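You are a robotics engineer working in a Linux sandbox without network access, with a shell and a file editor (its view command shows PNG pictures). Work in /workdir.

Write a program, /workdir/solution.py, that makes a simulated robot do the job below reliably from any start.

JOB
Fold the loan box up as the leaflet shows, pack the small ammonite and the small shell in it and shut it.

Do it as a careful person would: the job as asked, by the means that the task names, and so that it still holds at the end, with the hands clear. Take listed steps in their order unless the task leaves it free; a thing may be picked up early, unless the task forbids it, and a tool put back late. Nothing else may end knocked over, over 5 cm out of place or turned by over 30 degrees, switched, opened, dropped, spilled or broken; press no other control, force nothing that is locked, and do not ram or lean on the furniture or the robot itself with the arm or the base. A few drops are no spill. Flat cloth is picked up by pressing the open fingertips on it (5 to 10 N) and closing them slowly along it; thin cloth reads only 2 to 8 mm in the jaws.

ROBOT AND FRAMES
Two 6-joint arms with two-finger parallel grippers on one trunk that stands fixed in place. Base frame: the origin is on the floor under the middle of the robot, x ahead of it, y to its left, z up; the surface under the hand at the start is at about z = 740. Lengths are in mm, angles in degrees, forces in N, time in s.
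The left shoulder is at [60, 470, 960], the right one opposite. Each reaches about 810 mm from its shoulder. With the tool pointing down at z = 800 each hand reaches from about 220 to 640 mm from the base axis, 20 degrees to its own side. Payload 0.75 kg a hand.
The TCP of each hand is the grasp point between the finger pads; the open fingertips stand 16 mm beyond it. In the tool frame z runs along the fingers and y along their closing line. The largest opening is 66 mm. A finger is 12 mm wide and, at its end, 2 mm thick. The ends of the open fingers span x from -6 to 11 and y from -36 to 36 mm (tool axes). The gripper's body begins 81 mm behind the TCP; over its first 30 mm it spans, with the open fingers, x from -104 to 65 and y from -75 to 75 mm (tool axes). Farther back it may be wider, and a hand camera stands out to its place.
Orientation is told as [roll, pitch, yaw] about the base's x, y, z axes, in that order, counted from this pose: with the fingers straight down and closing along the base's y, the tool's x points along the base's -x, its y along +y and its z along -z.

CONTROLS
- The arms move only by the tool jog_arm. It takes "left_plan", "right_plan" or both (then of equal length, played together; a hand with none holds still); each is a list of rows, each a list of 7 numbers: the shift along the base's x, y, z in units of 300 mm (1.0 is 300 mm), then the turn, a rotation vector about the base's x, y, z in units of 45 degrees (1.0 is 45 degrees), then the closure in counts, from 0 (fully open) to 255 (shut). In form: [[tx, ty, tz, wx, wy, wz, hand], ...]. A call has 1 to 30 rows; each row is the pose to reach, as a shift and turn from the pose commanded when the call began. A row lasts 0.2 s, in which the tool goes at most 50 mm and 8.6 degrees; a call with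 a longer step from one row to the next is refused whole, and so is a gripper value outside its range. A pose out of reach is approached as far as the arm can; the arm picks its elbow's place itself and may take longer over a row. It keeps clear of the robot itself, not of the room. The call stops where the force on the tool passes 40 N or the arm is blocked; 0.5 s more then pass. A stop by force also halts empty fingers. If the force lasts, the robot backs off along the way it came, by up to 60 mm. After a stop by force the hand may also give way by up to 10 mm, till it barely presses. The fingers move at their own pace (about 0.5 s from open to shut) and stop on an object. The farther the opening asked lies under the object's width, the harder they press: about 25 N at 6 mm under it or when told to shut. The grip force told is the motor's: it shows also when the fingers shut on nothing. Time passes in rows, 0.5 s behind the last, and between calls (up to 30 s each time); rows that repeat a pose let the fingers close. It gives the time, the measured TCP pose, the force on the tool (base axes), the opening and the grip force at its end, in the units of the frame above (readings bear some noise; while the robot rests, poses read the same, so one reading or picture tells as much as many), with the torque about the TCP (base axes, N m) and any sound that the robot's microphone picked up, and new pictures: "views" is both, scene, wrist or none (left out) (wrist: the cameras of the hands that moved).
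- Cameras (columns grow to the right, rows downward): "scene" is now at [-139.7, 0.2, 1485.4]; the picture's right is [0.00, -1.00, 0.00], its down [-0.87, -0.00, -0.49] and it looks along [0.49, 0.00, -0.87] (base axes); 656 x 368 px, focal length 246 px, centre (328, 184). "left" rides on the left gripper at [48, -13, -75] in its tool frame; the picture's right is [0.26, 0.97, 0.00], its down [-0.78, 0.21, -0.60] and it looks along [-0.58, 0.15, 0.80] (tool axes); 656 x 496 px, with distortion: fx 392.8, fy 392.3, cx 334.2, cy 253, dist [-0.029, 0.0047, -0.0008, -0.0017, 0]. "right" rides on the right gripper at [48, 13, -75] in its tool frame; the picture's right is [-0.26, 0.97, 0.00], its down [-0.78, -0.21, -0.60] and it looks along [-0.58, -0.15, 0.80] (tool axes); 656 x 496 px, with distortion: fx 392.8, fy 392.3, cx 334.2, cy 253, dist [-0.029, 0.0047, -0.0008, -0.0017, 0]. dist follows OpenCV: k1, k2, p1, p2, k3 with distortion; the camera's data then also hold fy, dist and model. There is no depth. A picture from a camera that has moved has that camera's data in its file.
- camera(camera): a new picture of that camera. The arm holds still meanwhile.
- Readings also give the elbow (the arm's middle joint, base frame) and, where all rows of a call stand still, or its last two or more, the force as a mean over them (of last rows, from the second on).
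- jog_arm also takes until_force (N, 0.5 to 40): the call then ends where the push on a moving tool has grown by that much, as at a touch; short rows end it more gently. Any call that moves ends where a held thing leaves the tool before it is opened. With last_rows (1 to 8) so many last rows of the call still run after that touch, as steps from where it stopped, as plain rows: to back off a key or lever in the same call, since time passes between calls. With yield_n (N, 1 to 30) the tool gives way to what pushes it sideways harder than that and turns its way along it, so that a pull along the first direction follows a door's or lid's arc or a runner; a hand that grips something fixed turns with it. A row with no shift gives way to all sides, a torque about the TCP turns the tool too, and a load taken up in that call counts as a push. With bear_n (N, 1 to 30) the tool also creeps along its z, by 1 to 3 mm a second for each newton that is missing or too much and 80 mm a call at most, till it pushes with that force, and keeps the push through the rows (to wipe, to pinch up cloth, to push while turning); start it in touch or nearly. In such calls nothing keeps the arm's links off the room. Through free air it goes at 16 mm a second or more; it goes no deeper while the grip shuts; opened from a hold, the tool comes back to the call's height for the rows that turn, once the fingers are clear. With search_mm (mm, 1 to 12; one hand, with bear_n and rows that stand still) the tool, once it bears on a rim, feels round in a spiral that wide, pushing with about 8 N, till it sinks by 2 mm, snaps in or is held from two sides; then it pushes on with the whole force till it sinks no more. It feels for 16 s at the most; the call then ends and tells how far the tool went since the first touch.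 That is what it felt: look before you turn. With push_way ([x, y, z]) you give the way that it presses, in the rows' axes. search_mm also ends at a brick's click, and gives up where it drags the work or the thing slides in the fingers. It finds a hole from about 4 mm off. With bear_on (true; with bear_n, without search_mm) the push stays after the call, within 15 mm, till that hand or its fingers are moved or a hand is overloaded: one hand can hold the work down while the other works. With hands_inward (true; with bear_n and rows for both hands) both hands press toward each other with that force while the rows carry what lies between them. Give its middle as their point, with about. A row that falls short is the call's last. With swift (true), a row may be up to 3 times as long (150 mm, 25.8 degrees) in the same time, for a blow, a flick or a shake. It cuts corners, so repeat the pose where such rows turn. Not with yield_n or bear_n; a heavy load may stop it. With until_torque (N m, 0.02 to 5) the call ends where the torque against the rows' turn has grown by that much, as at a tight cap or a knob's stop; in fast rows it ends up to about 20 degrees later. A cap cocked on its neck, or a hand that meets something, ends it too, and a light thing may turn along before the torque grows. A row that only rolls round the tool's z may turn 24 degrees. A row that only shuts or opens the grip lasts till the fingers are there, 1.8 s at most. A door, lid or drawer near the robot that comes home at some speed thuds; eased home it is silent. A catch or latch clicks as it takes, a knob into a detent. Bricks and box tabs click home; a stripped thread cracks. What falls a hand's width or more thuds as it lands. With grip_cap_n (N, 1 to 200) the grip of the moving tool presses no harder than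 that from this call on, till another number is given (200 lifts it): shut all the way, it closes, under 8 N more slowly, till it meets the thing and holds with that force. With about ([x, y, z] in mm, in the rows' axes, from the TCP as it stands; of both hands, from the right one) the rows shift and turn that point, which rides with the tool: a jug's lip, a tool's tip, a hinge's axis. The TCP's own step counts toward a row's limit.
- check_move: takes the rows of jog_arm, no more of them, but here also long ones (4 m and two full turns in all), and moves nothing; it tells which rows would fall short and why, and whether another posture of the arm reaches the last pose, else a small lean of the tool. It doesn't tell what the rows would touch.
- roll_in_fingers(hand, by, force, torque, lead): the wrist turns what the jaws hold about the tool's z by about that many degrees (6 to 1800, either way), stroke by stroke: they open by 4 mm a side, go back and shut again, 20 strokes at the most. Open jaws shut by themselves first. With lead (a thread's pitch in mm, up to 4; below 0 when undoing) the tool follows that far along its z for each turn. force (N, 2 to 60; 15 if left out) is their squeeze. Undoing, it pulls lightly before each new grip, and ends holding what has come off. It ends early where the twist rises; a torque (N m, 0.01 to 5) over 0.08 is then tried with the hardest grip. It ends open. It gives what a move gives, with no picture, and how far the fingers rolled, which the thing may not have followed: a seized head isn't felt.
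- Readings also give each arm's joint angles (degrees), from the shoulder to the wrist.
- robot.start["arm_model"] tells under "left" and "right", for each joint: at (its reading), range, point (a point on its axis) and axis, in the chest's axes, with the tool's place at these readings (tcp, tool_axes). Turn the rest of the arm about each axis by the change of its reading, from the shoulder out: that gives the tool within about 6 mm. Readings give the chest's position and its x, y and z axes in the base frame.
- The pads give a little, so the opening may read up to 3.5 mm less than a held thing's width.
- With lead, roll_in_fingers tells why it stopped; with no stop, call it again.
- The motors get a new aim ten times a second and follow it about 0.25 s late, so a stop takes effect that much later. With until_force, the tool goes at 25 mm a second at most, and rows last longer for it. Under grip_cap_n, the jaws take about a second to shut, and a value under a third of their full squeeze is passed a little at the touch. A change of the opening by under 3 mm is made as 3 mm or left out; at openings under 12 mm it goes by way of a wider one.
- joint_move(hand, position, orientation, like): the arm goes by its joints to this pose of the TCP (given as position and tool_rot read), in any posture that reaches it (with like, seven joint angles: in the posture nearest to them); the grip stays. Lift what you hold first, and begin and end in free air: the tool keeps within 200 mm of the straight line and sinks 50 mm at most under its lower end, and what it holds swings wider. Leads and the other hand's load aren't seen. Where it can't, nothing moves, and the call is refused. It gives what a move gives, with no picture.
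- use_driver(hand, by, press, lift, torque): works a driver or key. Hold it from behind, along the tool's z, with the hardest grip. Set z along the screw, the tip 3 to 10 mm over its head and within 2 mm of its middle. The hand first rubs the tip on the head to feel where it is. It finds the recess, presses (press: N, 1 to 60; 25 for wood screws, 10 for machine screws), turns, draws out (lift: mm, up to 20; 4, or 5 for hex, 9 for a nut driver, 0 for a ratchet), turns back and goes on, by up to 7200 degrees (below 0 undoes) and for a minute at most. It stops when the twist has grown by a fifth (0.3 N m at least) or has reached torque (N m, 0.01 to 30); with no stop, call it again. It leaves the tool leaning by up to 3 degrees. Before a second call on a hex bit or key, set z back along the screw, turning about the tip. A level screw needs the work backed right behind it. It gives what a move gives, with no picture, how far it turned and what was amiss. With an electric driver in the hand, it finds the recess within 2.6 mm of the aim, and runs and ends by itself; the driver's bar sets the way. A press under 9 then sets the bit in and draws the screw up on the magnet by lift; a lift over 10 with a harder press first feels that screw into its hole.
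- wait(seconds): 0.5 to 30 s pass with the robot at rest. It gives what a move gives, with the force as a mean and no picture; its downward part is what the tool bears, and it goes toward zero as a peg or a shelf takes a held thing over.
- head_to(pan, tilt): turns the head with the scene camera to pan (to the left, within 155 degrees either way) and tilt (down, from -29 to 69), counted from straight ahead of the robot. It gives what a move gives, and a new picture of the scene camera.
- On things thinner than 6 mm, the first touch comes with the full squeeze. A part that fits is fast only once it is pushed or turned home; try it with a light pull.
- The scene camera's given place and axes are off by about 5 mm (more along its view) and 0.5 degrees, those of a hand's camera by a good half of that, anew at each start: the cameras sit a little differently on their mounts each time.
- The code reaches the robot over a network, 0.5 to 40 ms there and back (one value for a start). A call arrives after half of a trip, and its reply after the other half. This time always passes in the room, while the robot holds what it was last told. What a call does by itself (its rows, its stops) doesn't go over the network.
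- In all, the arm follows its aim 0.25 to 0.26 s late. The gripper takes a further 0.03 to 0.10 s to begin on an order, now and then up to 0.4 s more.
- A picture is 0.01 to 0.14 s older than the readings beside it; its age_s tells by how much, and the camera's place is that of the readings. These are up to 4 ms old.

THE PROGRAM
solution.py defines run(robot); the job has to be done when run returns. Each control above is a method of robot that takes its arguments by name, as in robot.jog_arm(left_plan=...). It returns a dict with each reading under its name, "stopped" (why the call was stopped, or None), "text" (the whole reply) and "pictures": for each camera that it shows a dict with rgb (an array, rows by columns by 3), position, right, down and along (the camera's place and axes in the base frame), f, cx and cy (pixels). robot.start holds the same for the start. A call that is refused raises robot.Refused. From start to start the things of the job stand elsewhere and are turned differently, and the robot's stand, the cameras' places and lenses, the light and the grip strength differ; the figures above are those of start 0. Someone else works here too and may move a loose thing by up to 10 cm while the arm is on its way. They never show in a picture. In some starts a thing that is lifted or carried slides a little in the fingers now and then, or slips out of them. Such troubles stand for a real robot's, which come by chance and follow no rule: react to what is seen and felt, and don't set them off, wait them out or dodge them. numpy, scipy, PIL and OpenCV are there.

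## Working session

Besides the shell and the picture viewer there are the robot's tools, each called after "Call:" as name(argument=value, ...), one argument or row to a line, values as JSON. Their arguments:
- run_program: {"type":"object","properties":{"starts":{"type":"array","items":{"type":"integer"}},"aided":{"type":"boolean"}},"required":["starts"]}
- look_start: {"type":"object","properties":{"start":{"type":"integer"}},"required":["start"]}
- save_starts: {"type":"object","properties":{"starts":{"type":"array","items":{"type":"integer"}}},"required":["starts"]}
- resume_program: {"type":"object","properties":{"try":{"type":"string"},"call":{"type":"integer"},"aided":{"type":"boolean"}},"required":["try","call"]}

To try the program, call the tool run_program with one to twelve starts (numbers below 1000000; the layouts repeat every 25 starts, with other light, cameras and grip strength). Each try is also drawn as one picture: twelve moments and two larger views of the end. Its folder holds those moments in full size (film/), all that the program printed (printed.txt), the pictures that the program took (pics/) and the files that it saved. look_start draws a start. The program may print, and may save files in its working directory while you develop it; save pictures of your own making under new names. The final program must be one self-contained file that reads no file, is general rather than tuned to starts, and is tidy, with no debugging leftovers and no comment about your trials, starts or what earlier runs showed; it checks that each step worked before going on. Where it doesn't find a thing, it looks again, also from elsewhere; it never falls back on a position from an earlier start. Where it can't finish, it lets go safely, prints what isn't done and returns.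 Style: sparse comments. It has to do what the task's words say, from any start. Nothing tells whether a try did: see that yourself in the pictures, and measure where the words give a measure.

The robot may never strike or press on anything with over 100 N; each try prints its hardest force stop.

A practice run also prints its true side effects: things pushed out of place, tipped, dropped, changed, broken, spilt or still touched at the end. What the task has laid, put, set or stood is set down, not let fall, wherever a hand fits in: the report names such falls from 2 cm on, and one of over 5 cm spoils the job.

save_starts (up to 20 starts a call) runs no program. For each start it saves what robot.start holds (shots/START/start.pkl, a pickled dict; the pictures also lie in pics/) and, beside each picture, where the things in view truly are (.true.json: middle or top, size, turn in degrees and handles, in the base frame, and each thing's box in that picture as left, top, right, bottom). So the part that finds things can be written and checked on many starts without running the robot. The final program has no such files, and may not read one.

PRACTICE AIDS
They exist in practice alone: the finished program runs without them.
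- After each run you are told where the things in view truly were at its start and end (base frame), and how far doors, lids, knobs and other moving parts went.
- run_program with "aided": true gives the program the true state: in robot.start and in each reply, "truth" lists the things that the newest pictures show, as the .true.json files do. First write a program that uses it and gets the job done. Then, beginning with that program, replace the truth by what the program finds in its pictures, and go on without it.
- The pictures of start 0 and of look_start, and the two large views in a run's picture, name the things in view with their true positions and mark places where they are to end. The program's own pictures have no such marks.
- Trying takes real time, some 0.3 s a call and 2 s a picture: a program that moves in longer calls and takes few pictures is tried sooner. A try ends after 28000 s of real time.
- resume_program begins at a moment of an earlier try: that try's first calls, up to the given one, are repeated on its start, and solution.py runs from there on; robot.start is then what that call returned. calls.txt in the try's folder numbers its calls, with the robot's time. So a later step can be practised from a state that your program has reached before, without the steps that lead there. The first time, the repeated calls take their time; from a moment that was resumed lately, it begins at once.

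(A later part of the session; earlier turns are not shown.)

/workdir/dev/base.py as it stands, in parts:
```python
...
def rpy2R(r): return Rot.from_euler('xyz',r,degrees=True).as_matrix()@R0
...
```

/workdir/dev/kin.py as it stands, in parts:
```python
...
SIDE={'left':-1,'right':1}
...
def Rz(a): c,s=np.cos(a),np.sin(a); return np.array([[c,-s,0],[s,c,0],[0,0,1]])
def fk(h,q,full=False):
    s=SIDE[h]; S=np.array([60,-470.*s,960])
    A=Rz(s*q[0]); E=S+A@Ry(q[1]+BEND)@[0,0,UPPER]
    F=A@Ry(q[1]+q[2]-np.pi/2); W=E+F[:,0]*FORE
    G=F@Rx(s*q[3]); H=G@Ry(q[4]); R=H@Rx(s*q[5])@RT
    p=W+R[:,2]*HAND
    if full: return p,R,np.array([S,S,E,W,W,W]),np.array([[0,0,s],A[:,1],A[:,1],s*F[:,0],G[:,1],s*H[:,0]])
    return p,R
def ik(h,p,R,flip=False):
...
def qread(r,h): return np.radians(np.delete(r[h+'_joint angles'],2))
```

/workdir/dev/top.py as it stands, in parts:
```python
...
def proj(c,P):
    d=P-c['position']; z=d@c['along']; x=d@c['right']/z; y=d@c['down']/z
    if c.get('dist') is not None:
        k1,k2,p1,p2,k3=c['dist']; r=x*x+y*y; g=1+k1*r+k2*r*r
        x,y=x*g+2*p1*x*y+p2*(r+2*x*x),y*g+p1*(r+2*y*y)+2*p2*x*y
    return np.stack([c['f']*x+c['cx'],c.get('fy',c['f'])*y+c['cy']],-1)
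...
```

View /workdir/m.png

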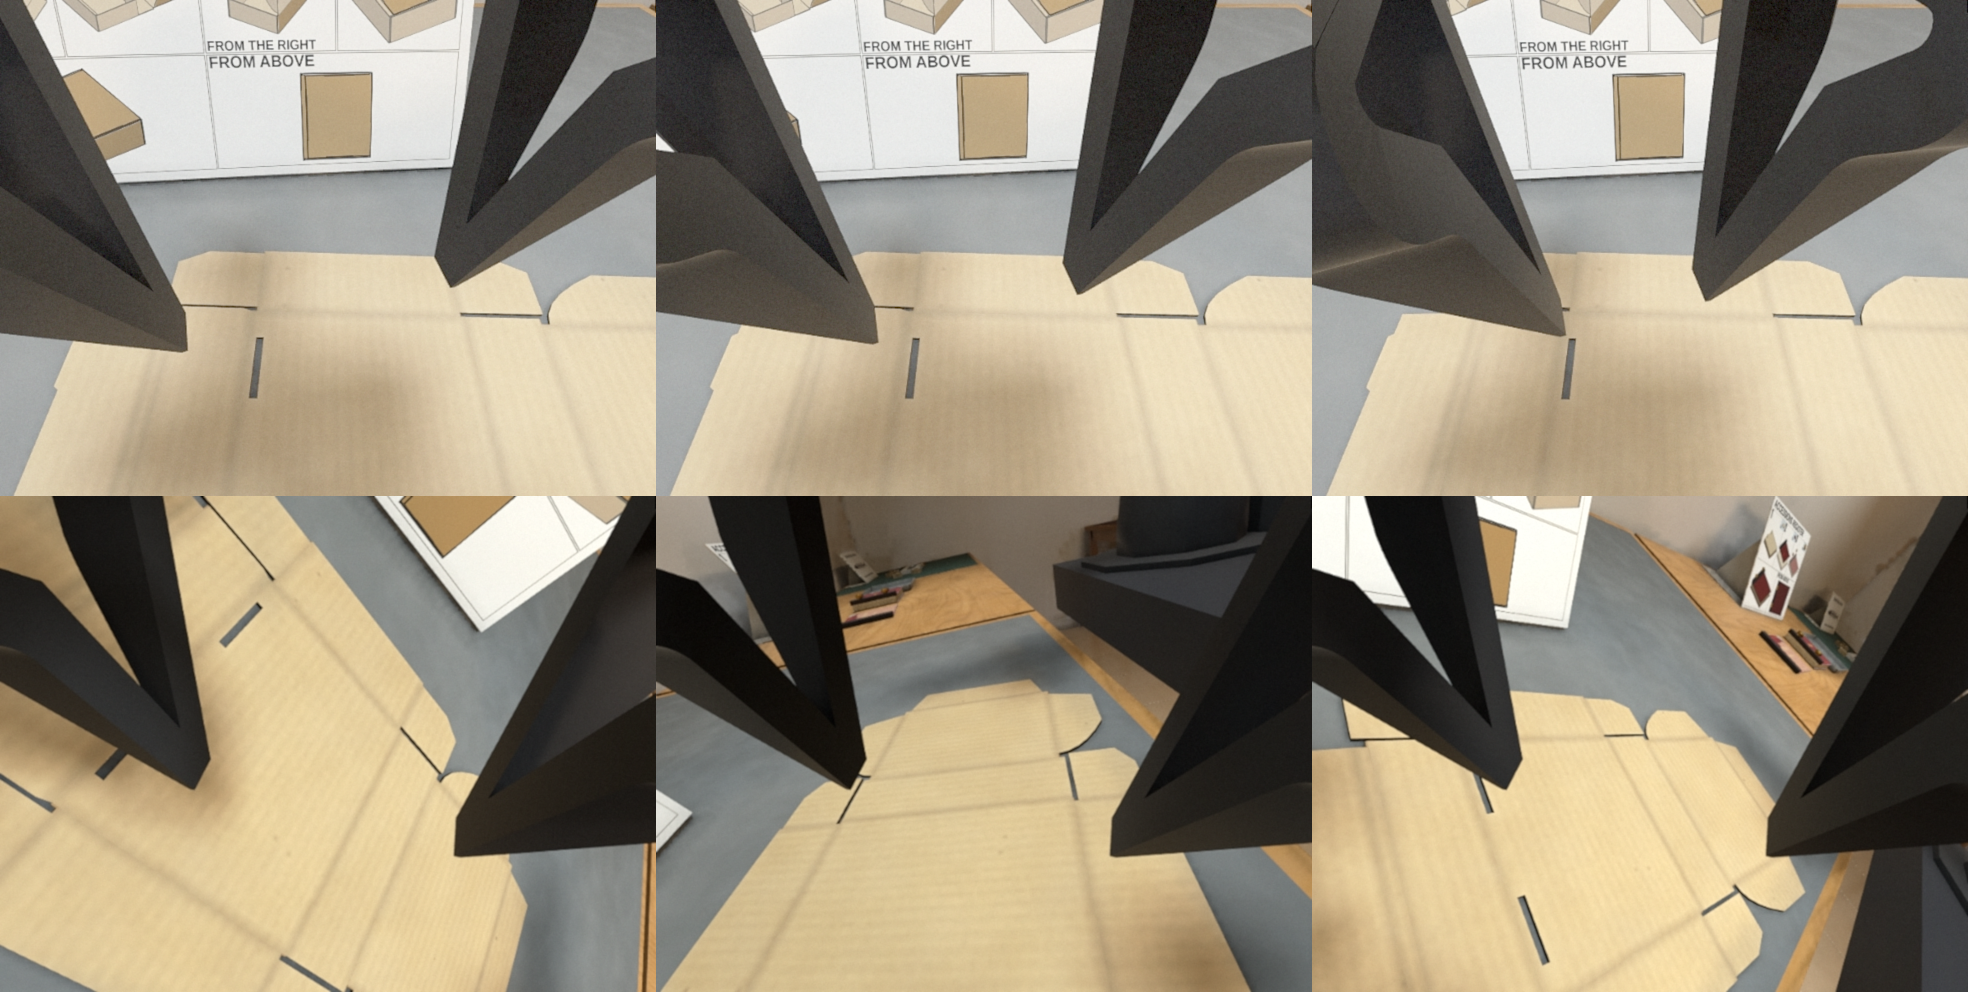

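```bash
cd /workdir; cat > dev/mosaic.py <<'EOF'
import sys; sys.path.insert(0,'dev')
from base import *; from kin import *; from top import proj
from scipy.ndimage import map_coordinates
from scipy.optimize import least_squares
HALF=[(0,-170),(28,-170),(28,-173),(62,-173),(62,-170),(77,-170),(79,-125),(81,-118),None,(83,-122),(116,-122),(128,-100),(128,-69),(130.6,-66),(130.6,66),(128,69),(128,100),(116,119),(83,119),None,(80,121),(92,128),(103,145),(113,173),(113,224),(80,237),None,(76,248),(65,286),(0,286)]
SLOT=[(28,-61),(28,-57),(62,-57),(62,-61),(28,-61)]
def samples(lines,step=3):
    P=[];N=[];I=[]
    for li,l in enumerate(lines):
        for k,(a,b) in enumerate(zip(l,l[1:])):
            if a is None or b is None: continue
            a,b=np.array(a,float),np.array(b,float); L=np.linalg.norm(b-a)
            if L<6: continue
            t=(b-a)/L; n=np.array([t[1],-t[0]])
            for s in np.linspace(2,L-2,max(2,int(L/step))):
                for m in(1,-1): P.append([*((a+t*s)*[m,1]),0]); N.append([*(n*[m,1]),0]); I.append((li,k,s/L))
    return np.array(P),np.array(N),np.array(I)
def cam(c,x):
    R=Rot.from_rotvec(x[:3]/200).as_matrix(); d=dict(c)
    for k in('right','down','along'): d[k]=R@c[k]
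    d['position']=c['position']+x[3:]; return d
def search(G,c,P,N,rng):
    s=np.arange(-rng,rng+.01,.5); u=proj(c,P); T=np.cross([0,0,1],N); t=proj(c,P+T*.5)-u; t/=np.linalg.norm(t,axis=1)[:,None]
    n=np.stack([t[:,1],-t[:,0]],1); n*=np.sign(((proj(c,P+N*.5)-u)*n).sum(1))[:,None]
    U=u[:,None]+n[:,None]*s[None,:,None]
    v=map_coordinates(G,[U[...,1],U[...,0]],order=1,cval=np.nan)
    g=v[:,:-4]-v[:,4:]; g[np.isnan(g)]=0
    k=np.clip(g.argmax(1),1,g.shape[1]-2); i=np.arange(len(k)); a,b,d=g[i,k-1],g[i,k],g[i,k+1]
    off=s[k+2]+.5*np.clip(.5*(a-d)/np.minimum(a-2*b+d,-1e-6),-1,1)
    ok=(b>12)&((P-c['position'])@c['along']>40)
    return u+n*off[:,None],n,ok
def fit(c,P,N):
    rgb=c['rgb'].astype(np.float32); dark=cv2.dilate(cv2.morphologyEx((rgb[...,0]<60).astype(np.uint8),cv2.MORPH_OPEN,np.ones((9,9))),np.ones((9,9)))>0
    G1=cv2.GaussianBlur(600*(rgb[...,0]-rgb[...,2])/(rgb.sum(2)+30),(0,0),1.5); G2=rgb[...,0].copy(); G1[dark]=np.nan; G2[dark]=np.nan
    x=np.zeros(6)
    for G,rng,sc in[(G1,45,8),(G1,35,5),(G1,20,3),(G1,10,2),(G2,5,1),(G2,3,.5),(G2,3,.4)]:
        U,n,ok=search(G,cam(c,x),P,N,rng)
        f=lambda x:np.r_[((proj(cam(c,x),P[ok])-U[ok])*n[ok]).sum(1),x*.02*sc]
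        s=least_squares(f,x,loss='cauchy',f_scale=sc); x=s.x
    return cam(c,x),np.median(np.abs(s.fun[:-6])),ok.sum(),(U,n,ok),dark
def inbox(c,P,z=742.):
    R=Rz(P[2]); d=dict(c); d['position']=R.T@(c['position']-[P[0],P[1],z])
    for k in('right','down','along'): d[k]=R.T@c[k]
    return d
if __name__=='__main__':
    P,N,I=samples([HALF,SLOT]); S=3
    Y,X=np.meshgrid(np.arange(-185,295,1/S),np.arange(-140,140,1/S)); W=np.stack([X,Y,X*0],-1); acc=0; wt=0; out=[]
    for st in(1,8):
        T=np.load('dev/truepose.npy')[st]
        for r in pickle.load(open(f'runs/004_start{st}/log.pkl','rb')):
            if r['tag'] not in SIDE: continue
            c,e,n,_,dark=fit(inbox(r['pictures'][r['tag']],T),P,N); print(f'{e:.2f}/{n}',end=' ')
            if e>1.2 or n<150: continue
            uv=proj(c,W).astype(np.float32); D=(W-c['position'])@c['along']; uv[D<20]=-1
            w=cv2.remap((~dark).astype(np.float32),uv[...,0],uv[...,1],cv2.INTER_NEAREST)*(200/np.maximum(np.linalg.norm(W-c['position'],axis=2),50))**4
            acc=acc+w[...,None]*cv2.remap(c['rgb'][...,::-1],uv[...,0],uv[...,1],cv2.INTER_LINEAR); wt=wt+w
    acc=acc+acc[::-1]; wt=wt+wt[::-1]
    im=(acc/(wt[...,None]+1e-9)).astype(np.uint8); cv2.imwrite('mosaic.png',im)
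    for p in P: im[int((p[0]+140)*S),int((p[1]+185)*S)]=(0,0,255)
    cv2.imwrite('m.png',im)
EOF
python3 dev/mosaic.py
```

```text
0.44/151 0.15/201 0.46/285 0.21/229 0.57/181 0.18/201 0.30/256 0.46/245 0.27/154 0.22/196 0.51/141 0.35/250 0.29/137 0.28/311 0.23/172 0.20/222 0.34/157 0.30/158 0.36/183 0.35/264 0.22/184 0.56/125 0.46/157 0.38/190 0.33/229 0.48/257 0.49/111 0.24/191 0.49/175 0.23/177 0.39/204 0.33/171 0.27/196 0.78/192 0.09/122 0.32/243 0.31/237 0.15/138 0.27/233 0.20/152 0.53/269 0.32/143 0.65/224 0.24/280 0.60/152 0.16/216 0.50/268 0.44/295 0.23/243 0.27/151 0.15/173 0.56/265 0.33/249 0.17/173 0.26/224 0.24/132 0.55/221 0.15/155 0.44/294 0.25/156 0.27/213 0.32/173 0.24/168 0.28/208 0.56/258 0.18/191 0.41/276 0.54/168 0.21/191 0.22/163 0.39/226 0.37/193 0.32/210 0.37/199 0.56/157 0.50/189 0.35/223 0.34/249 0.45/285 0.55/186 0.35/182 0.40/281 0.30/125 0.33/190 0.30/314 0.64/419 0.41/320 0.88/170 
```

View /workdir/m.png

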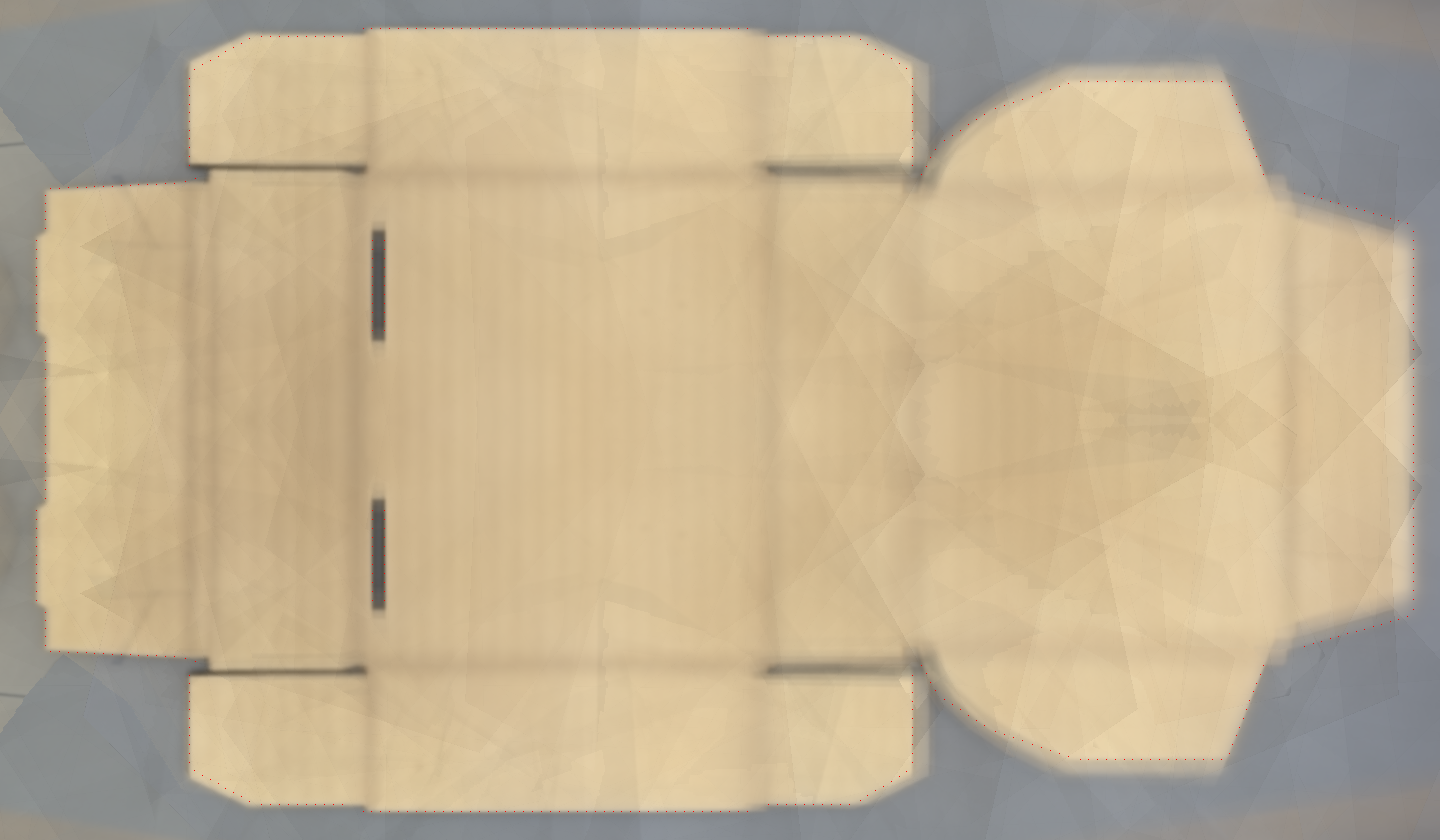

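```bash
cd /workdir; cat > dev/ba.py <<'EOF'
from mosaic import *
H=[(0,-171),(27,-171),None,(29,-174),(61,-174),None,(63,-171),(77,-171),(79,-126),None,(83,-123),(117,-123),(128,-103),(128,-69),None,(130.6,-66),(130.6,66),None,(128,69),(128,101),(117,120),(83,120),None,(80,121),(88,124),(97,132),(105,143),(111,156),(116,170),(116,222),(80,236),None,(76,248),(64,286),(0,286),None,(27,-62),(27,-57.5),(63,-57.5),(63,-62),None,(63,-62),(27,-62)]
idx=[i for i,v in enumerate(H) if v is not None]; V=np.array([H[i] for i in idx],float)
def line(V):
    l=list(H)
    for i,v in zip(idx,V): l[i]=v
    return l
_,_,I=samples([H]); seg=I[:,1].astype(int); ia=np.array([idx.index(k) for k in seg]); t=I[:,2:]; mir=np.tile([[1,1],[-1,1]],(len(I)//2,1))
def PN(V):
    p=(V[ia]*(1-t)+V[ia+1]*t)*mir; d=V[ia+1]-V[ia]; n=np.stack([d[:,1],-d[:,0]],1)/np.linalg.norm(d,axis=1)[:,None]*mir
    return np.c_[p,0*t],np.c_[n,0*t]
CP,CN,_=samples([[(81.5,-55),(81.5,55)],[(0,69.1),(72,69.1)],[(0,-69.1),(20,-69.1)],[(0,118.1),(70,118.1)],[(0,246.1),(68,246.1)],[(77.1,130),(77.1,232)],[(90,65.7),(122,65.7)],[(90,-65.7),(122,-65.7)]],4)
def crease(G,c):
    s=np.arange(-7,7.01,.25); T=np.cross([0,0,1],CN); v=0
    for a in np.linspace(-2,2,5):
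        U=proj(c,CP[:,None]+CN[:,None]*s[None,:,None]+T[:,None]*a); v=v+map_coordinates(G,[U[...,1],U[...,0]],order=1,cval=np.nan)/5
    from scipy.ndimage import gaussian_filter1d as gf
    g=gf(v,5,axis=1,order=2)[:,12:-12]*25; g[np.isnan(g)]=0; k=g.argmax(1); ok=(g.max(1)>1.5)&(k>0)&(k<g.shape[1]-1)&((CP-c['position'])@c['along']>40)
    return proj(c,CP+CN*s[12:-12][k][:,None]),ok
cams=[]; P,N=PN(V)
for st in(1,8):
    T=np.load('dev/truepose.npy')[st]
    for k,r in enumerate(pickle.load(open(f'runs/004_start{st}/log.pkl','rb'))):
        if r['tag'] not in SIDE: continue
        c,e,n,_,dark=fit(inbox(r['pictures'][r['tag']],T),P,N)
        G=c['rgb'][...,0].astype(np.float32); G[dark]=np.nan; B_=c['rgb'][...,2].astype(np.float32); B_[dark]=np.nan
        cams.append([c,G,B_,(st,k),dark])
for it,(rng,sc) in enumerate([(14,4),(12,3),(10,2),(8,2),(8,1),(6,1),(5,1),(4,.5),(3,.5),(3,.3),(3,.3)]):
    A=np.eye(V.size)*.05; bb=np.zeros(V.size); parts=[]; P,N=PN(V); es=[]
    for c,G,B_,_,_ in cams:
        U,n,ok=search(G,c,P,N,rng); CU,cok=crease(B_,c)
        tt=proj(c,CP+np.cross([0,0,1],CN))-proj(c,CP); cn=np.stack([tt[:,1],-tt[:,0]],1)/np.linalg.norm(tt,axis=1)[:,None]
        PP=np.r_[P[ok],CP[cok]]; UU=np.r_[U[ok],CU[cok]]; nn=np.r_[n[ok],cn[cok]]; w0=np.r_[np.ones(ok.sum()),np.full(cok.sum(),.3)]
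        f=lambda c,PP:((proj(c,PP)-UU)*nn).sum(1); r=f(c,PP); es.append(np.median(abs(r[:ok.sum()])))
        Jc=np.stack([(f(cam(c,e*.01),PP)-r)/.01 for e in np.eye(6)],1); Jv=np.zeros((len(r),len(V),2)); m=np.arange(ok.sum())
        for a in(0,1):
            g=((f(c,PP+np.eye(3)[a]*.01)-r)/.01)[:ok.sum()]*mir[ok,a]; Jv[m,ia[ok],a]+=g*(1-t[ok,0]); Jv[m,ia[ok]+1,a]+=g*t[ok,0]
        Jv=Jv.reshape(len(r),-1); w=w0/(1+(r*w0**.5/sc)**2)
        Ci=np.linalg.inv(Jc.T@(Jc*w[:,None])+np.eye(6)*1e-3); E=Jv.T@(Jc*w[:,None]); gc=Jc.T@(w*r)
        A+=Jv.T@(Jv*w[:,None])-E@Ci@E.T; bb+=Jv.T@(w*r)-E@Ci@gc; parts.append((Ci,E,gc))
    dv=-np.linalg.solve(A+np.eye(V.size)*3,bb); V+=dv.reshape(-1,2)
    for cc,(Ci,E,gc) in zip(cams,parts): cc[0]=cam(cc[0],-Ci@(gc+E.T@dv))
    print(it,np.median(es).round(3),np.max(es).round(2),abs(dv).max().round(2))
print([None if v is None else tuple(np.round(v,1).tolist()) for v in line(V)])
pickle.dump([({k:v for k,v in c[0].items() if k!='rgb'},c[3],e) for c,e in zip(cams,es)],open('dev/bacams.pkl','wb'))
S=4; Y,X=np.meshgrid(np.arange(-185,295,1/S),np.arange(-140,140,1/S)); W=np.stack([X,Y,X*0],-1); acc=0; wt=0
for (c,_,_,_,dark),e in zip(cams,es):
    if e>.4: continue
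    uv=proj(c,W).astype(np.float32); D=(W-c['position'])@c['along']; uv[D<20]=-1
    w=cv2.remap((~dark).astype(np.float32),uv[...,0],uv[...,1],cv2.INTER_NEAREST)*(200/np.maximum(np.linalg.norm(W-c['position'],axis=2),50))**4
    acc=acc+w[...,None]*cv2.remap(c['rgb'][...,::-1],uv[...,0],uv[...,1],cv2.INTER_LINEAR); wt=wt+w
acc=acc+acc[::-1]; wt=wt+wt[::-1]; im=(acc/(wt[...,None]+1e-9)).astype(np.uint8); cv2.imwrite('mosaic.png',im)
for p in np.r_[PN(V)[0],CP]: im[int((p[0]+140)*S),int((p[1]+185)*S)]=(0,0,255)
cv2.imwrite('m.png',im[:560])
EOF
python3 dev/ba.py
```

```text
0 0.378 1.93 3.33
1 0.146 1.78 1.08
2 0.094 1.63 0.51
3 0.088 1.43 0.4
4 0.087 1.29 0.35
5 0.084 1.07 0.27
6 0.083 0.92 0.22
7 0.082 0.71 0.12
8 0.08 0.6 0.11
9 0.079 0.58 0.08
10 0.077 0.59 0.08
[(0.0, -172.3), (27.0, -172.3), None, (29.0, -175.3), (61.0, -175.3), None, (63.0, -172.4), (76.1, -172.3), (78.9, -126.0), None, (83.0, -125.9), (118.9, -125.9), (129.0, -105.7), (128.9, -69.0), None, (130.9, -66.0), (130.9, 66.0), None, (128.9, 69.0), (129.1, 102.5), (118.9, 122.7), (83.0, 122.7), None, (78.4, 125.1), (85.4, 126.6), (93.7, 132.2), (102.2, 141.6), (110.6, 154.7), (118.4, 170.3), (118.4, 224.5), (81.2, 239.1), None, (72.6, 246.9), (60.8, 287.9), (0.0, 287.9), None, (27.0, -62.0), (27.0, -60.3), (63.0, -60.3), (63.0, -62.0), None, (63.0, -64.8), (27.0, -64.8)]
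```

View /workdir/m.png

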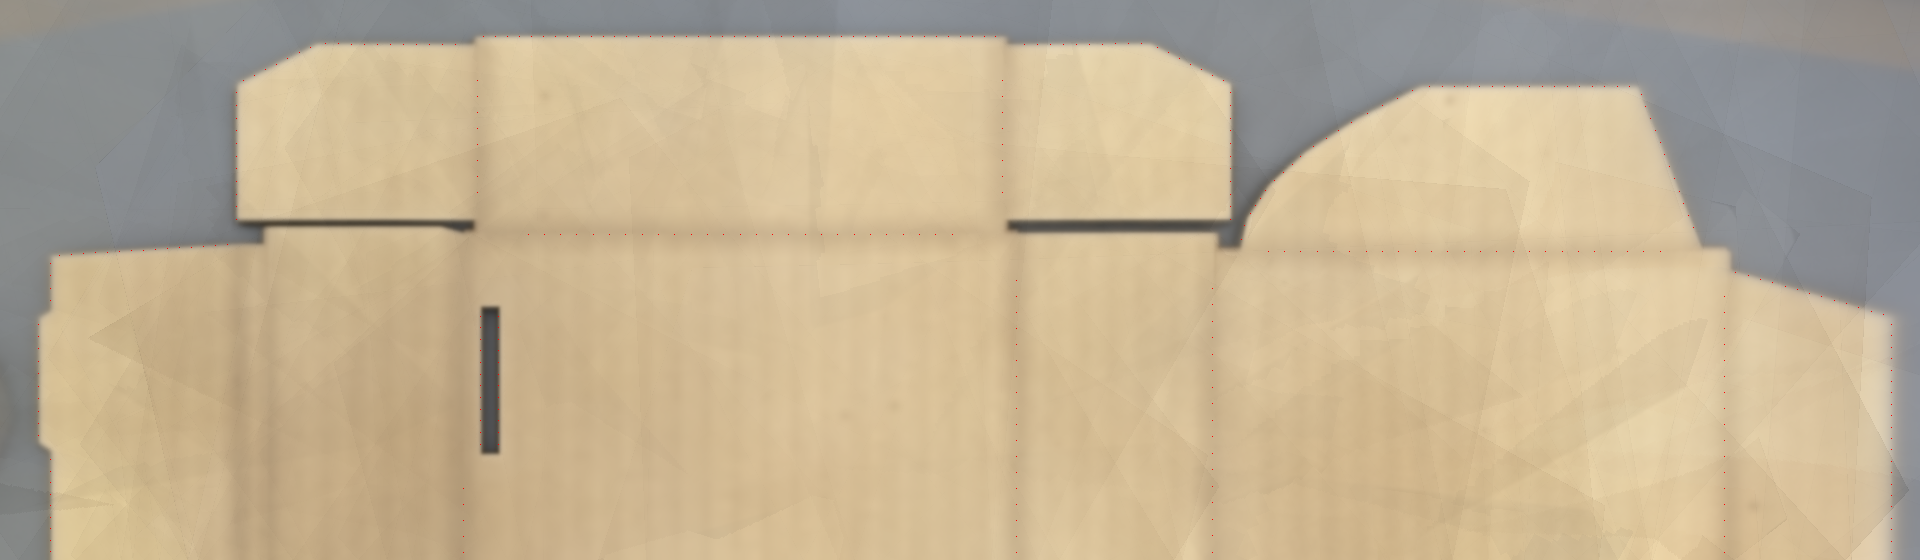

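```bash
cd /workdir; cat > dev/calib.py <<'EOF'
from mosaic import *
np.set_printoptions(precision=2,suppress=True,linewidth=200)
C=pickle.load(open('dev/bacams.pkl','rb'))
def data(st,h):
    T=np.load('dev/truepose.npy')[st]; L=pickle.load(open(f'runs/004_start{st}/log.pkl','rb')); D=[]
    for c,(s,k),e in C:
        r=L[k]
        if s!=st or r['tag']!=h or e>.15: continue
        R=Rz(T[2]); pc=R@c['position']+[T[0],T[1],742]; Rc=R@np.stack([c['right'],c['down'],c['along']],1)
        g=r['pictures'][h]; p,Rr=np.array(r[h+'_position']),rpy2R(r[h+'_tool_rot'])
        q=ik(h,p,Rr); D.append(dict(q=q,dq=q-qread(L[k-1],h),pc=pc,Rc=Rc,mp=Rr.T@(g['position']-p),mR=Rr.T@np.stack([g['right'],g['down'],g['along']],1),qc=ik(h,*r['cmd'][h]),tq=np.array(r[h+'_contact_force'])))
    return D
def grav(h,q):
    p,R,O,A=fk(h,q,True); g=np.array([0,0,-9.81e-3])
    ms=[(.8,(O[1]+O[2])/2,2),(.75,(O[2]+O[3])/2,3),(.9,O[3]+R@[-15,0,90],6)]
    return np.array([sum(A[j]@np.cross(c-O[j],m*g) for m,c,n in ms if j<n) for j in range(6)])
if __name__=='__main__':
  for st in(1,8):
    for h in SIDE:
        D=data(st,h); mp=np.mean([d['mp'] for d in D],0); mR=Rot.from_matrix([d['mR'] for d in D]).mean().as_matrix()
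        for d in D: d['g']=grav(h,d['q'])
        if st==1: print(mp,Rot.from_matrix(mR).as_rotvec().round(4).tolist())
        for name,use in(('off',()),('off+g',('g',)),('off+g+sg',('g','sg')),('off+g+dir',('g','dir')),('off+sin',('sin',)),('all',('g','sg','dir','sin'))):
            def res(x,out=False):
                o=[]
                for d in D:
                    dq=x[:6]+('g' in use)*x[12:18]*d['g']+('sg' in use)*x[18:24]*np.tanh(d['g']/.05)+('dir' in use)*x[24:30]*np.sign(d['dq'])+('sin' in use)*(x[30:36]*np.sin(d['q'])+x[36:42]*np.cos(d['q']))
                    p,R=fk(h,d['q']+np.radians(dq)); Rt=d['Rc']@(mR@Rot.from_rotvec(np.radians(x[6:9])).as_matrix()).T; pt=d['pc']-Rt@(mp+x[9:12])
                    o.append([*(pt-p),*np.degrees(Rot.from_matrix(Rt@R.T).as_rotvec())])
                o=np.array(o)
                return o if out else np.r_[(o*[1,1,1,3,3,3]).ravel(),x*.1]
            if not use: print(st,h,len(D),'raw',np.sqrt((res(np.zeros(42),True)**2).mean(0)))
            x=least_squares(res,np.zeros(42),loss='soft_l1').x; print('  ',name,np.sqrt((res(x,True)**2).mean(0)),x[:6],x[6:12] if name=='all' else '',*[x[12+6*i:18+6*i] for i,u in enumerate(('g','sg','dir','sin','sin')) if u in use])
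EOF
python3 dev/calib.py
```

```text
[ 47.81 -12.28 -74.27] [-0.5443, -0.4185, 1.2629]
1 left 22 raw [4.12 7.84 5.2  0.64 3.12 1.47]
   off [0.33 0.91 0.37 0.22 0.2  0.14] [ 1.38 -0.33  0.85 -2.35 -2.45  0.27] 
   off+g [0.27 0.84 0.32 0.25 0.15 0.12] [ 1.37 -0.86  0.66 -2.3  -2.42  0.29]  [-0.    0.04  0.08  0.4  -0.24 -1.97]
   off+g+sg [0.27 0.85 0.33 0.24 0.15 0.12] [ 1.37 -0.43  0.3  -2.3  -1.43  0.29]  [-0.    0.04  0.1   0.36 -0.   -1.82] [-0.   -0.43  0.3   0.01 -1.05 -0.01]
   off+g+dir [0.33 0.73 0.33 0.24 0.14 0.12] [ 1.37 -0.72  1.22 -2.31 -2.54  0.27]  [ 0.    0.02 -0.04  0.42  0.18 -2.32] [ 0.02 -0.02 -0.08  0.03  0.02  0.01]
   off+sin [0.32 0.68 0.4  0.24 0.14 0.14] [ 1.97 -0.6   1.12 -2.14 -1.79  0.23]  [-0.39 -0.1  -0.17 -0.28 -0.7  -0.05] [-0.51  0.06  0.33 -0.19 -0.21 -0.01]
   all [0.32 0.61 0.32 0.22 0.13 0.14] [ 2.1   0.88  0.77 -2.37 -0.94  0.27] [-0.22  0.01  0.13 -0.91 -0.21  4.35] [ 0.   -0.3  -0.28  0.96  1.09 -3.04] [-0.    0.88  0.77 -0.02 -1.68 -0.01] [ 0.02  0.01  0.   -0.   -0.01  0.01] [-0.6   0.84  0.34  0.44 -0.11 -0.02] [-0.4  -0.39  0.83  0.03 -0.18  0.04]
[ 47.6   12.55 -74.79] [-0.4477, -0.582, 1.7581]
1 right 22 raw [3.8  4.64 2.59 0.99 2.12 1.87]
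   off [0.42 0.7  0.36 0.08 0.1  0.06] [ 1.33 -0.41  0.37 -2.39 -1.31  1.39] 
   off+g [0.39 0.62 0.22 0.1  0.08 0.08] [ 1.3  -0.64  0.9  -2.3  -1.21  1.4 ]  [-0.    0.03 -0.17  0.72  0.08 -0.36]
   off+g+sg [0.37 0.58 0.22 0.1  0.08 0.08] [ 1.3  -0.32  0.43 -2.28 -1.21  1.38]  [-0.    0.03 -0.15  1.1   0.19 -1.  ] [-0.   -0.32  0.43 -0.1  -0.03  0.07]
   off+g+dir [0.38 0.58 0.22 0.1  0.08 0.08] [ 1.29 -0.64  0.82 -2.3  -1.2   1.42]  [ 0.    0.02 -0.14  0.76  0.09 -0.33] [ 0.02  0.02  0.02 -0.    0.03 -0.01]
   off+sin [0.38 0.38 0.25 0.09 0.08 0.08] [-0.87 -0.85  0.47 -1.97 -0.02  1.38]  [ 1.56  0.48 -0.19 -0.48 -0.88  0.04] [ 1.55  0.18 -0.24 -0.32 -0.81  0.02]
   all [0.34 0.36 0.23 0.09 0.08 0.08] [-0.76 -0.54  0.32 -2.48 -0.36  1.38] [ 0.09  0.68 -0.66 -0.3   2.79 -0.64] [-0.    0.05 -0.07  1.18 -0.04 -1.95] [ 0.   -0.54  0.32 -0.09 -0.01  0.08] [ 0.    0.01  0.01 -0.02  0.01  0.01] [ 1.45  0.13 -0.12  0.26 -0.6  -0.01] [ 1.48  0.21 -0.21  0.17 -0.57 -0.02]
8 left 21 raw [5.67 5.83 8.73 4.81 1.82 4.16]
   off [1.06 3.38 1.14 0.5  0.28 0.36] [-0.1  -2.05  3.15  3.92 -4.44  0.61] 
   off+g [1.04 2.95 0.88 0.51 0.34 0.2 ] [-0.15 -3.59  1.34  4.09 -4.21  0.67]  [ 0.    0.12  0.59  1.35 -0.98 -5.43]
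   off+g+sg [0.98 2.98 0.88 0.51 0.33 0.23] [-0.15 -1.81  0.69  4.1  -3.86  0.67]  [-0.    0.12  0.58  2.12 -0.9  -0.85] [ 0.   -1.81  0.69 -0.23 -0.4  -0.33]
   off+g+dir [1.07 2.73 0.86 0.5  0.35 0.22] [-0.15 -2.75  0.4   4.18 -4.24  0.62]  [-0.    0.02  0.86  1.64 -1.17 -5.83] [-0.01  0.05 -0.07  0.1  -0.06 -0.06]
   off+sin [0.66 2.24 1.1  0.44 0.38 0.34] [-4.   -3.45  3.72  5.49 -1.54  0.56]  [ 3.58 -0.03 -0.12 -0.98 -2.97 -0.23] [ 1.45  0.47  1.32 -1.46 -1.08 -0.35]
   all [0.68 1.71 0.66 0.5  0.26 0.36] [-2.93  0.69 -1.8   3.01 -2.56  0.75] [-0.17 -0.   -1.22 -1.05  0.53  5.6 ] [ 0.   -1.76  2.15  3.68 -3.53 -3.42] [-0.    0.69 -1.8   0.03  2.03 -0.51] [-0.    0.05  0.09  0.08  0.05 -0.1 ] [ 2.76 11.8  -0.52  2.17 -3.67 -0.05] [ 0.7   3.8   1.14  1.03 -0.8  -0.13]
8 right 22 raw [3.76 2.2  7.58 2.73 2.82 6.8 ]
   off [0.46 0.58 0.28 0.13 0.12 0.08] [ 1.32  0.38 -0.15 -3.69 -0.4  -2.44] 
   off+g [0.5  0.51 0.26 0.11 0.13 0.07] [ 1.34  0.49 -0.19 -3.76 -0.44 -2.43]  [-0.   -0.02  0.01 -0.42  0.22 -0.1 ]
   off+g+sg [0.5  0.49 0.25 0.11 0.13 0.07] [ 1.34  0.24 -0.1  -3.76 -0.43 -2.4 ]  [-0.   -0.02  0.02 -0.73  0.47  0.03] [-0.    0.24 -0.1   0.11 -0.04 -0.03]
   off+g+dir [0.48 0.43 0.26 0.11 0.12 0.08] [ 1.34  0.35  0.06 -3.78 -0.39 -2.43]  [-0.    0.01 -0.07 -0.39  0.3   0.36] [-0.04 -0.03  0.02 -0.02  0.01 -0.01]
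   off+sin [0.35 0.3  0.26 0.12 0.14 0.1 ] [ 2.22  1.37 -0.4  -3.64 -0.4  -2.47]  [-0.77 -0.26  0.18  0.11 -0.02 -0.06] [-0.54 -0.83 -0.17 -0.05 -0.11  0.01]
   all [0.3  0.3  0.22 0.09 0.09 0.07] [ 1.9  -0.2   0.19 -3.19 -0.07 -2.48] [ 0.32  0.58 -1.19  0.67 -1.16  3.99] [-0.    0.3  -0.25 -0.72  1.16  1.01] [ 0.   -0.2   0.19  0.19 -0.01  0.16] [-0.02 -0.03  0.01  0.04 -0.02 -0.02] [-0.55 -1.6   0.06 -0.68  0.08 -0.12] [-0.28 -0.65 -0.32 -0.43 -0.58  0.05]
```

```bash
cd /workdir; cat > dev/t.py <<'EOF'
from calib import *
for st in(1,8):
    for h in SIDE:
        D=data(st,h); mp=np.mean([d['mp'] for d in D],0); mR=Rot.from_matrix([d['mR'] for d in D]).mean().as_matrix()
        for d in D: d['g']=grav(h,d['q'])
        for use in((),('t',),('t','r'),('t','g'),('t','sg'),('t','r','g','sg')):
            def res(x,out=False):
                o=[]
                for d in D:
                    dq=x[:6]+('g' in use)*x[12:18]*d['g']+('sg' in use)*x[18:24]*np.tanh(d['g']/.02)
                    p,R=fk(h,d['q']+np.radians(dq)); p=p+('t' in use)*x[24:27]
                    if 'r' in use:
                        Q=Rot.from_rotvec(np.radians([*x[27:29],0])).as_matrix(); p=Q@(p-[380,-100,740])+[380,-100,740]; R=Q@R
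                    Rt=d['Rc']@(mR@Rot.from_rotvec(np.radians(x[6:9])).as_matrix()).T; pt=d['pc']-Rt@(mp+x[9:12])
                    o.append([*(pt-p),*np.degrees(Rot.from_matrix(Rt@R.T).as_rotvec())])
                o=np.array(o)
                return o if out else np.r_[(o*[1,1,1,3,3,3]).ravel(),x*.1]
            x=least_squares(res,np.zeros(29),loss='soft_l1').x; print(st,h,use,np.sqrt((res(x,True)**2).mean(0)),x[:6],x[6:12],x[24:],x[12:24] if 'g' in use or 'sg' in use else '')
            if st==8 and h=='left' and use==('t',): print(np.c_[res(x,True),np.degrees([d['q'] for d in D]).round(),[d['g'][3:] for d in D]])
EOF
python3 dev/t.py | cut -c1-230
```

```text
1 left () [0.33 0.91 0.37 0.22 0.2  0.14] [ 1.38 -0.33  0.85 -2.35 -2.45  0.27] [-0.22  0.03  0.17 -0.61 -0.32  3.65] [0. 0. 0. 0. 0.] 
1 left ('t',) [0.19 0.13 0.16 0.04 0.05 0.04] [ 0.61  0.17 -0.04 -2.23 -2.13 -0.3 ] [-0.11 -0.03  0.3  -0.62  0.2   3.35] [-8.   -1.49 -0.17  0.    0.  ] 
1 left ('t', 'r') [0.2  0.13 0.16 0.04 0.05 0.04] [ 0.62  0.03 -0.03 -2.22 -2.13 -0.29] [-0.12 -0.03  0.3  -0.62  0.2   3.41] [-8.18 -1.   -1.67  0.12  0.06] 
1 left ('t', 'g') [0.19 0.14 0.14 0.04 0.05 0.04] [ 0.62 -0.    0.25 -2.21 -2.12 -0.29] [-0.12 -0.04  0.3  -0.65  0.2   3.56] [-7.91 -1.48 -0.26  0.    0.  ] [-0.    0.01 -0.07  0.14  0.08  0.12 -0.   -0.    0.   -0.    0.   -0.  
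1 left ('t', 'sg') [0.18 0.13 0.16 0.04 0.05 0.04] [ 0.61  0.08 -0.01 -2.21 -1.07 -0.3 ] [-0.12 -0.04  0.3  -0.65  0.21  3.56] [-8.   -1.48 -0.01  0.    0.  ] [-0.   -0.    0.   -0.   -0.    0.    0.    0.08 -0.01  0.04 -1.06  0. 
1 left ('t', 'r', 'g', 'sg') [0.18 0.13 0.14 0.05 0.05 0.04] [ 0.62 -0.03  0.14 -2.2  -1.06 -0.29] [-0.12 -0.04  0.29 -0.65  0.2   3.52] [-7.87 -1.32 -0.74  0.04  0.  ] [ 0.    0.02 -0.08  0.01  0.06 -0.19 -0.   -0.03  0.14  0.03 
1 right () [0.42 0.7  0.36 0.08 0.1  0.06] [ 1.33 -0.41  0.37 -2.39 -1.31  1.39] [ 0.11  0.66 -0.66 -0.09  2.85 -1.58] [0. 0. 0. 0. 0.] 
1 right ('t',) [0.39 0.38 0.25 0.08 0.09 0.05] [ 0.94 -0.16 -0.09 -2.38 -1.07  1.14] [ 0.15  0.68 -0.74  0.02  2.66 -3.02] [-3.32  1.06 -1.8   0.    0.  ] 
1 right ('t', 'r') [0.21 0.21 0.18 0.05 0.05 0.05] [ 0.8  -0.22 -0.24 -2.57 -1.12  1.08] [ 0.11  0.66 -0.79  0.04  2.63 -2.53] [-6.22  1.39 -2.71  0.01  0.4 ] 
1 right ('t', 'g') [0.35 0.35 0.21 0.06 0.07 0.07] [ 0.9  -0.05  0.26 -2.3  -1.    1.11] [ 0.11  0.7  -0.76 -0.05  2.64 -2.35] [-3.69  0.83 -1.17  0.    0.  ] [ 0.   -0.01 -0.13  0.43 -0.08  0.83 -0.    0.    0.    0.    0.   -0. 
1 right ('t', 'sg') [0.37 0.36 0.26 0.08 0.1  0.05] [ 0.93 -0.08 -0.06 -2.37 -1.04  1.13] [ 0.15  0.68 -0.76  0.04  2.68 -3.22] [-3.38  1.03 -2.02  0.    0.  ] [ 0.   -0.   -0.   -0.    0.    0.    0.   -0.08 -0.06 -0.01 -0.05  0.
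1 right ('t', 'r', 'g', 'sg') [0.22 0.2  0.16 0.05 0.05 0.05] [ 0.79 -0.07 -0.06 -2.54 -1.1   1.07] [ 0.11  0.66 -0.8   0.01  2.61 -2.26] [-6.25  1.2  -2.3   0.01  0.37] [ 0.   -0.01 -0.05  0.11  0.14  0.19 -0.   -0.07 -0.06 -0.02
8 left () [1.06 3.38 1.14 0.5  0.28 0.36] [-0.1  -2.05  3.15  3.92 -4.44  0.6 ] [-0.28  0.24 -1.06  0.77  0.27  0.46] [0. 0. 0. 0. 0.] 
8 left ('t',) [0.96 0.64 0.47 0.08 0.11 0.06] [-0.75 -0.38 -0.09  3.84 -3.29  0.76] [ 0.03  0.14 -0.89 -0.01  0.04 -0.23] [-10.63   5.62  -2.1    0.     0.  ] 
[[  3.67  -1.46  -0.87  -0.07  -0.17  -0.    43.    57.    28.    42.    89.    71.    -0.43   0.12   0.04]
 [  0.2    0.21   0.61   0.06   0.18  -0.04  67.    46.    51.     3.    66.    43.     0.05   0.33   0.03]
 [ -0.05   0.13  -0.43  -0.03  -0.07   0.1   55.    54.    47.    23.    71.   -34.    -0.35   0.18   0.04]
 [ -0.01  -0.45   0.29   0.04   0.01  -0.    54.    46.    68.    45.    50.    27.    -0.3    0.17   0.08]
 [  1.05  -0.23   0.04  -0.08   0.05   0.09  57.    60.    34.     7.    80.   -72.    -0.22   0.13  -0.01]
 [  0.64  -0.61   1.3    0.03   0.08  -0.05  68.    33.    72.   -15.    54.   -67.     0.04   0.31  -0.05]
 [ -0.17  -1.16   0.31   0.05  -0.04  -0.04  63.    40.    73.     2.    44.   -55.    -0.11   0.38  -0.04]
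 [ -0.27   0.72  -0.02  -0.16  -0.13   0.09  57.    49.    47.    18.    77.   -38.    -0.31   0.19   0.02]
 [ -0.4   -0.06   0.31   0.02   0.31  -0.11  67.    50.    59.   -14.    49.    96.     0.26   0.26   0.05]
 [  0.15  -0.15   0.34   0.08   0.    -0.07  59.    41.    70.    29.    54.   -11.    -0.28   0.27   0.05]
 [  0.03  -0.09  -0.05  -0.    -0.02   0.01  49.    38.    72.    35.    63.   -25.    -0.4    0.13   0.06]
 [ -0.58   1.3   -0.83  -0.08   0.     0.13  47.    52.    43.    39.    69.    87.    -0.36   0.16   0.03]
 [ -0.21  -0.67   0.04  -0.01  -0.    -0.07  55.    36.    84.    15.    43.   -59.    -0.21   0.28  -0.01]
 [ -0.49  -0.17  -0.47   0.14   0.14  -0.05  52.    37.    91.    61.    29.    14.    -0.17   0.13   0.09]
 [ -0.4    0.88   0.18  -0.06   0.14  -0.05  58.    51.    48.    18.    76.    15.    -0.19   0.18   0.04]
 [ -0.33   0.89   0.11  -0.11   0.14   0.05  58.    49.    41.     6.    88.   -48.    -0.18   0.11   0.01]
 [ -0.11   0.08   0.07   0.     0.05   0.01  61.    55.    48.    12.    43.   101.     0.01   0.4    0.06]
 [  1.66   0.03  -0.    -0.02   0.11   0.01  59.    58.    31.     9.    75.   103.     0.     0.19   0.03]
 [ -0.17   0.21  -0.27  -0.05   0.03  -0.03  49.    29.    84.    19.    58.   -47.    -0.27   0.19   0.01]
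 [ -0.07   0.14  -0.13  -0.1    0.02  -0.07  47.    27.    84.    21.    66.   -51.    -0.32   0.11   0.02]
 [ -0.55   0.32  -0.41  -0.08   0.09   0.01  49.    45.    53.    19.    80.   -57.    -0.35   0.08   0.02]]
8 left ('t', 'r') [0.9  0.61 0.21 0.06 0.09 0.05] [-0.97 -0.33 -0.18  3.64 -3.38  0.61] [ 0.03  0.14 -0.76 -0.05  0.12  0.44] [-14.44   4.71  -1.53  -0.07   0.41] 
8 left ('t', 'g') [0.97 0.64 0.4  0.09 0.08 0.08] [-0.76 -0.65  0.65  3.91 -3.24  0.74] [ 0.01  0.14 -0.89 -0.1   0.1   0.27] [-10.66   5.68  -2.     0.     0.  ] [ 0.    0.03 -0.19  0.31 -0.04  0.52  0.   -0.   -0.    0.   -0.   
8 left ('t', 'sg') [0.97 0.64 0.47 0.08 0.1  0.07] [-0.76 -0.2  -0.04  3.86 -1.59  0.75] [ 0.02  0.14 -0.88 -0.04  0.06 -0.11] [-10.68   5.59  -2.08   0.     0.  ] [ 0.   -0.   -0.    0.    0.   -0.    0.   -0.2  -0.04  0.03 -1.69
8 left ('t', 'r', 'g', 'sg') [0.88 0.6  0.23 0.05 0.08 0.05] [-0.98 -0.09 -0.19  3.65 -1.68  0.6 ] [ 0.03  0.14 -0.77 -0.12  0.16  0.91] [-14.18   4.     1.08  -0.25   0.33] [ 0.   -0.    0.07  0.29  0.24  0.5   0.   -0.09 -0.19 -
8 right () [0.46 0.58 0.28 0.13 0.12 0.08] [ 1.32  0.38 -0.15 -3.69 -0.4  -2.44] [ 0.36  0.54 -1.28  0.66 -1.07  3.34] [0. 0. 0. 0. 0.] 
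8 right ('t',) [0.34 0.3  0.27 0.08 0.1  0.05] [ 1.08  0.22  0.27 -3.64 -0.58 -2.74] [ 0.38  0.54 -1.27  0.95 -1.34  3.13] [0.37 2.63 0.78 0.   0.  ] 
8 right ('t', 'r') [0.25 0.22 0.14 0.04 0.06 0.04] [ 1.15 -0.19  0.32 -3.49 -0.48 -2.76] [ 0.36  0.58 -1.2   1.01 -1.38  3.1 ] [ 0.8   1.07 -2.57 -0.36  0.07] 
8 right ('t', 'g') [0.31 0.29 0.31 0.06 0.07 0.05] [ 1.1   0.13  0.2  -3.64 -0.63 -2.73] [ 0.37  0.55 -1.22  0.9  -1.38  3.62] [0.6  2.7  1.29 0.   0.  ] [-0.    0.01  0.04  0.21  0.36 -0.56 -0.    0.   -0.   -0.   -0.   -0.  ]
8 right ('t', 'sg') [0.31 0.31 0.29 0.07 0.07 0.05] [ 1.08  0.11  0.14 -3.64 -0.62 -2.73] [ 0.36  0.56 -1.24  0.89 -1.36  3.57] [0.37 2.69 1.26 0.   0.  ] [-0.    0.    0.    0.   -0.    0.    0.    0.11  0.14  0.06  0.06 -0.04]
8 right ('t', 'r', 'g', 'sg') [0.25 0.22 0.13 0.04 0.06 0.04] [ 1.15 -0.05  0.2  -3.45 -0.47 -2.76] [ 0.35  0.58 -1.2   0.96 -1.39  3.38] [ 1.    1.   -1.9  -0.34  0.02] [-0.   -0.   -0.03  0.16  0.15  0.58  0.   -0.05  0.2  -0.  
```

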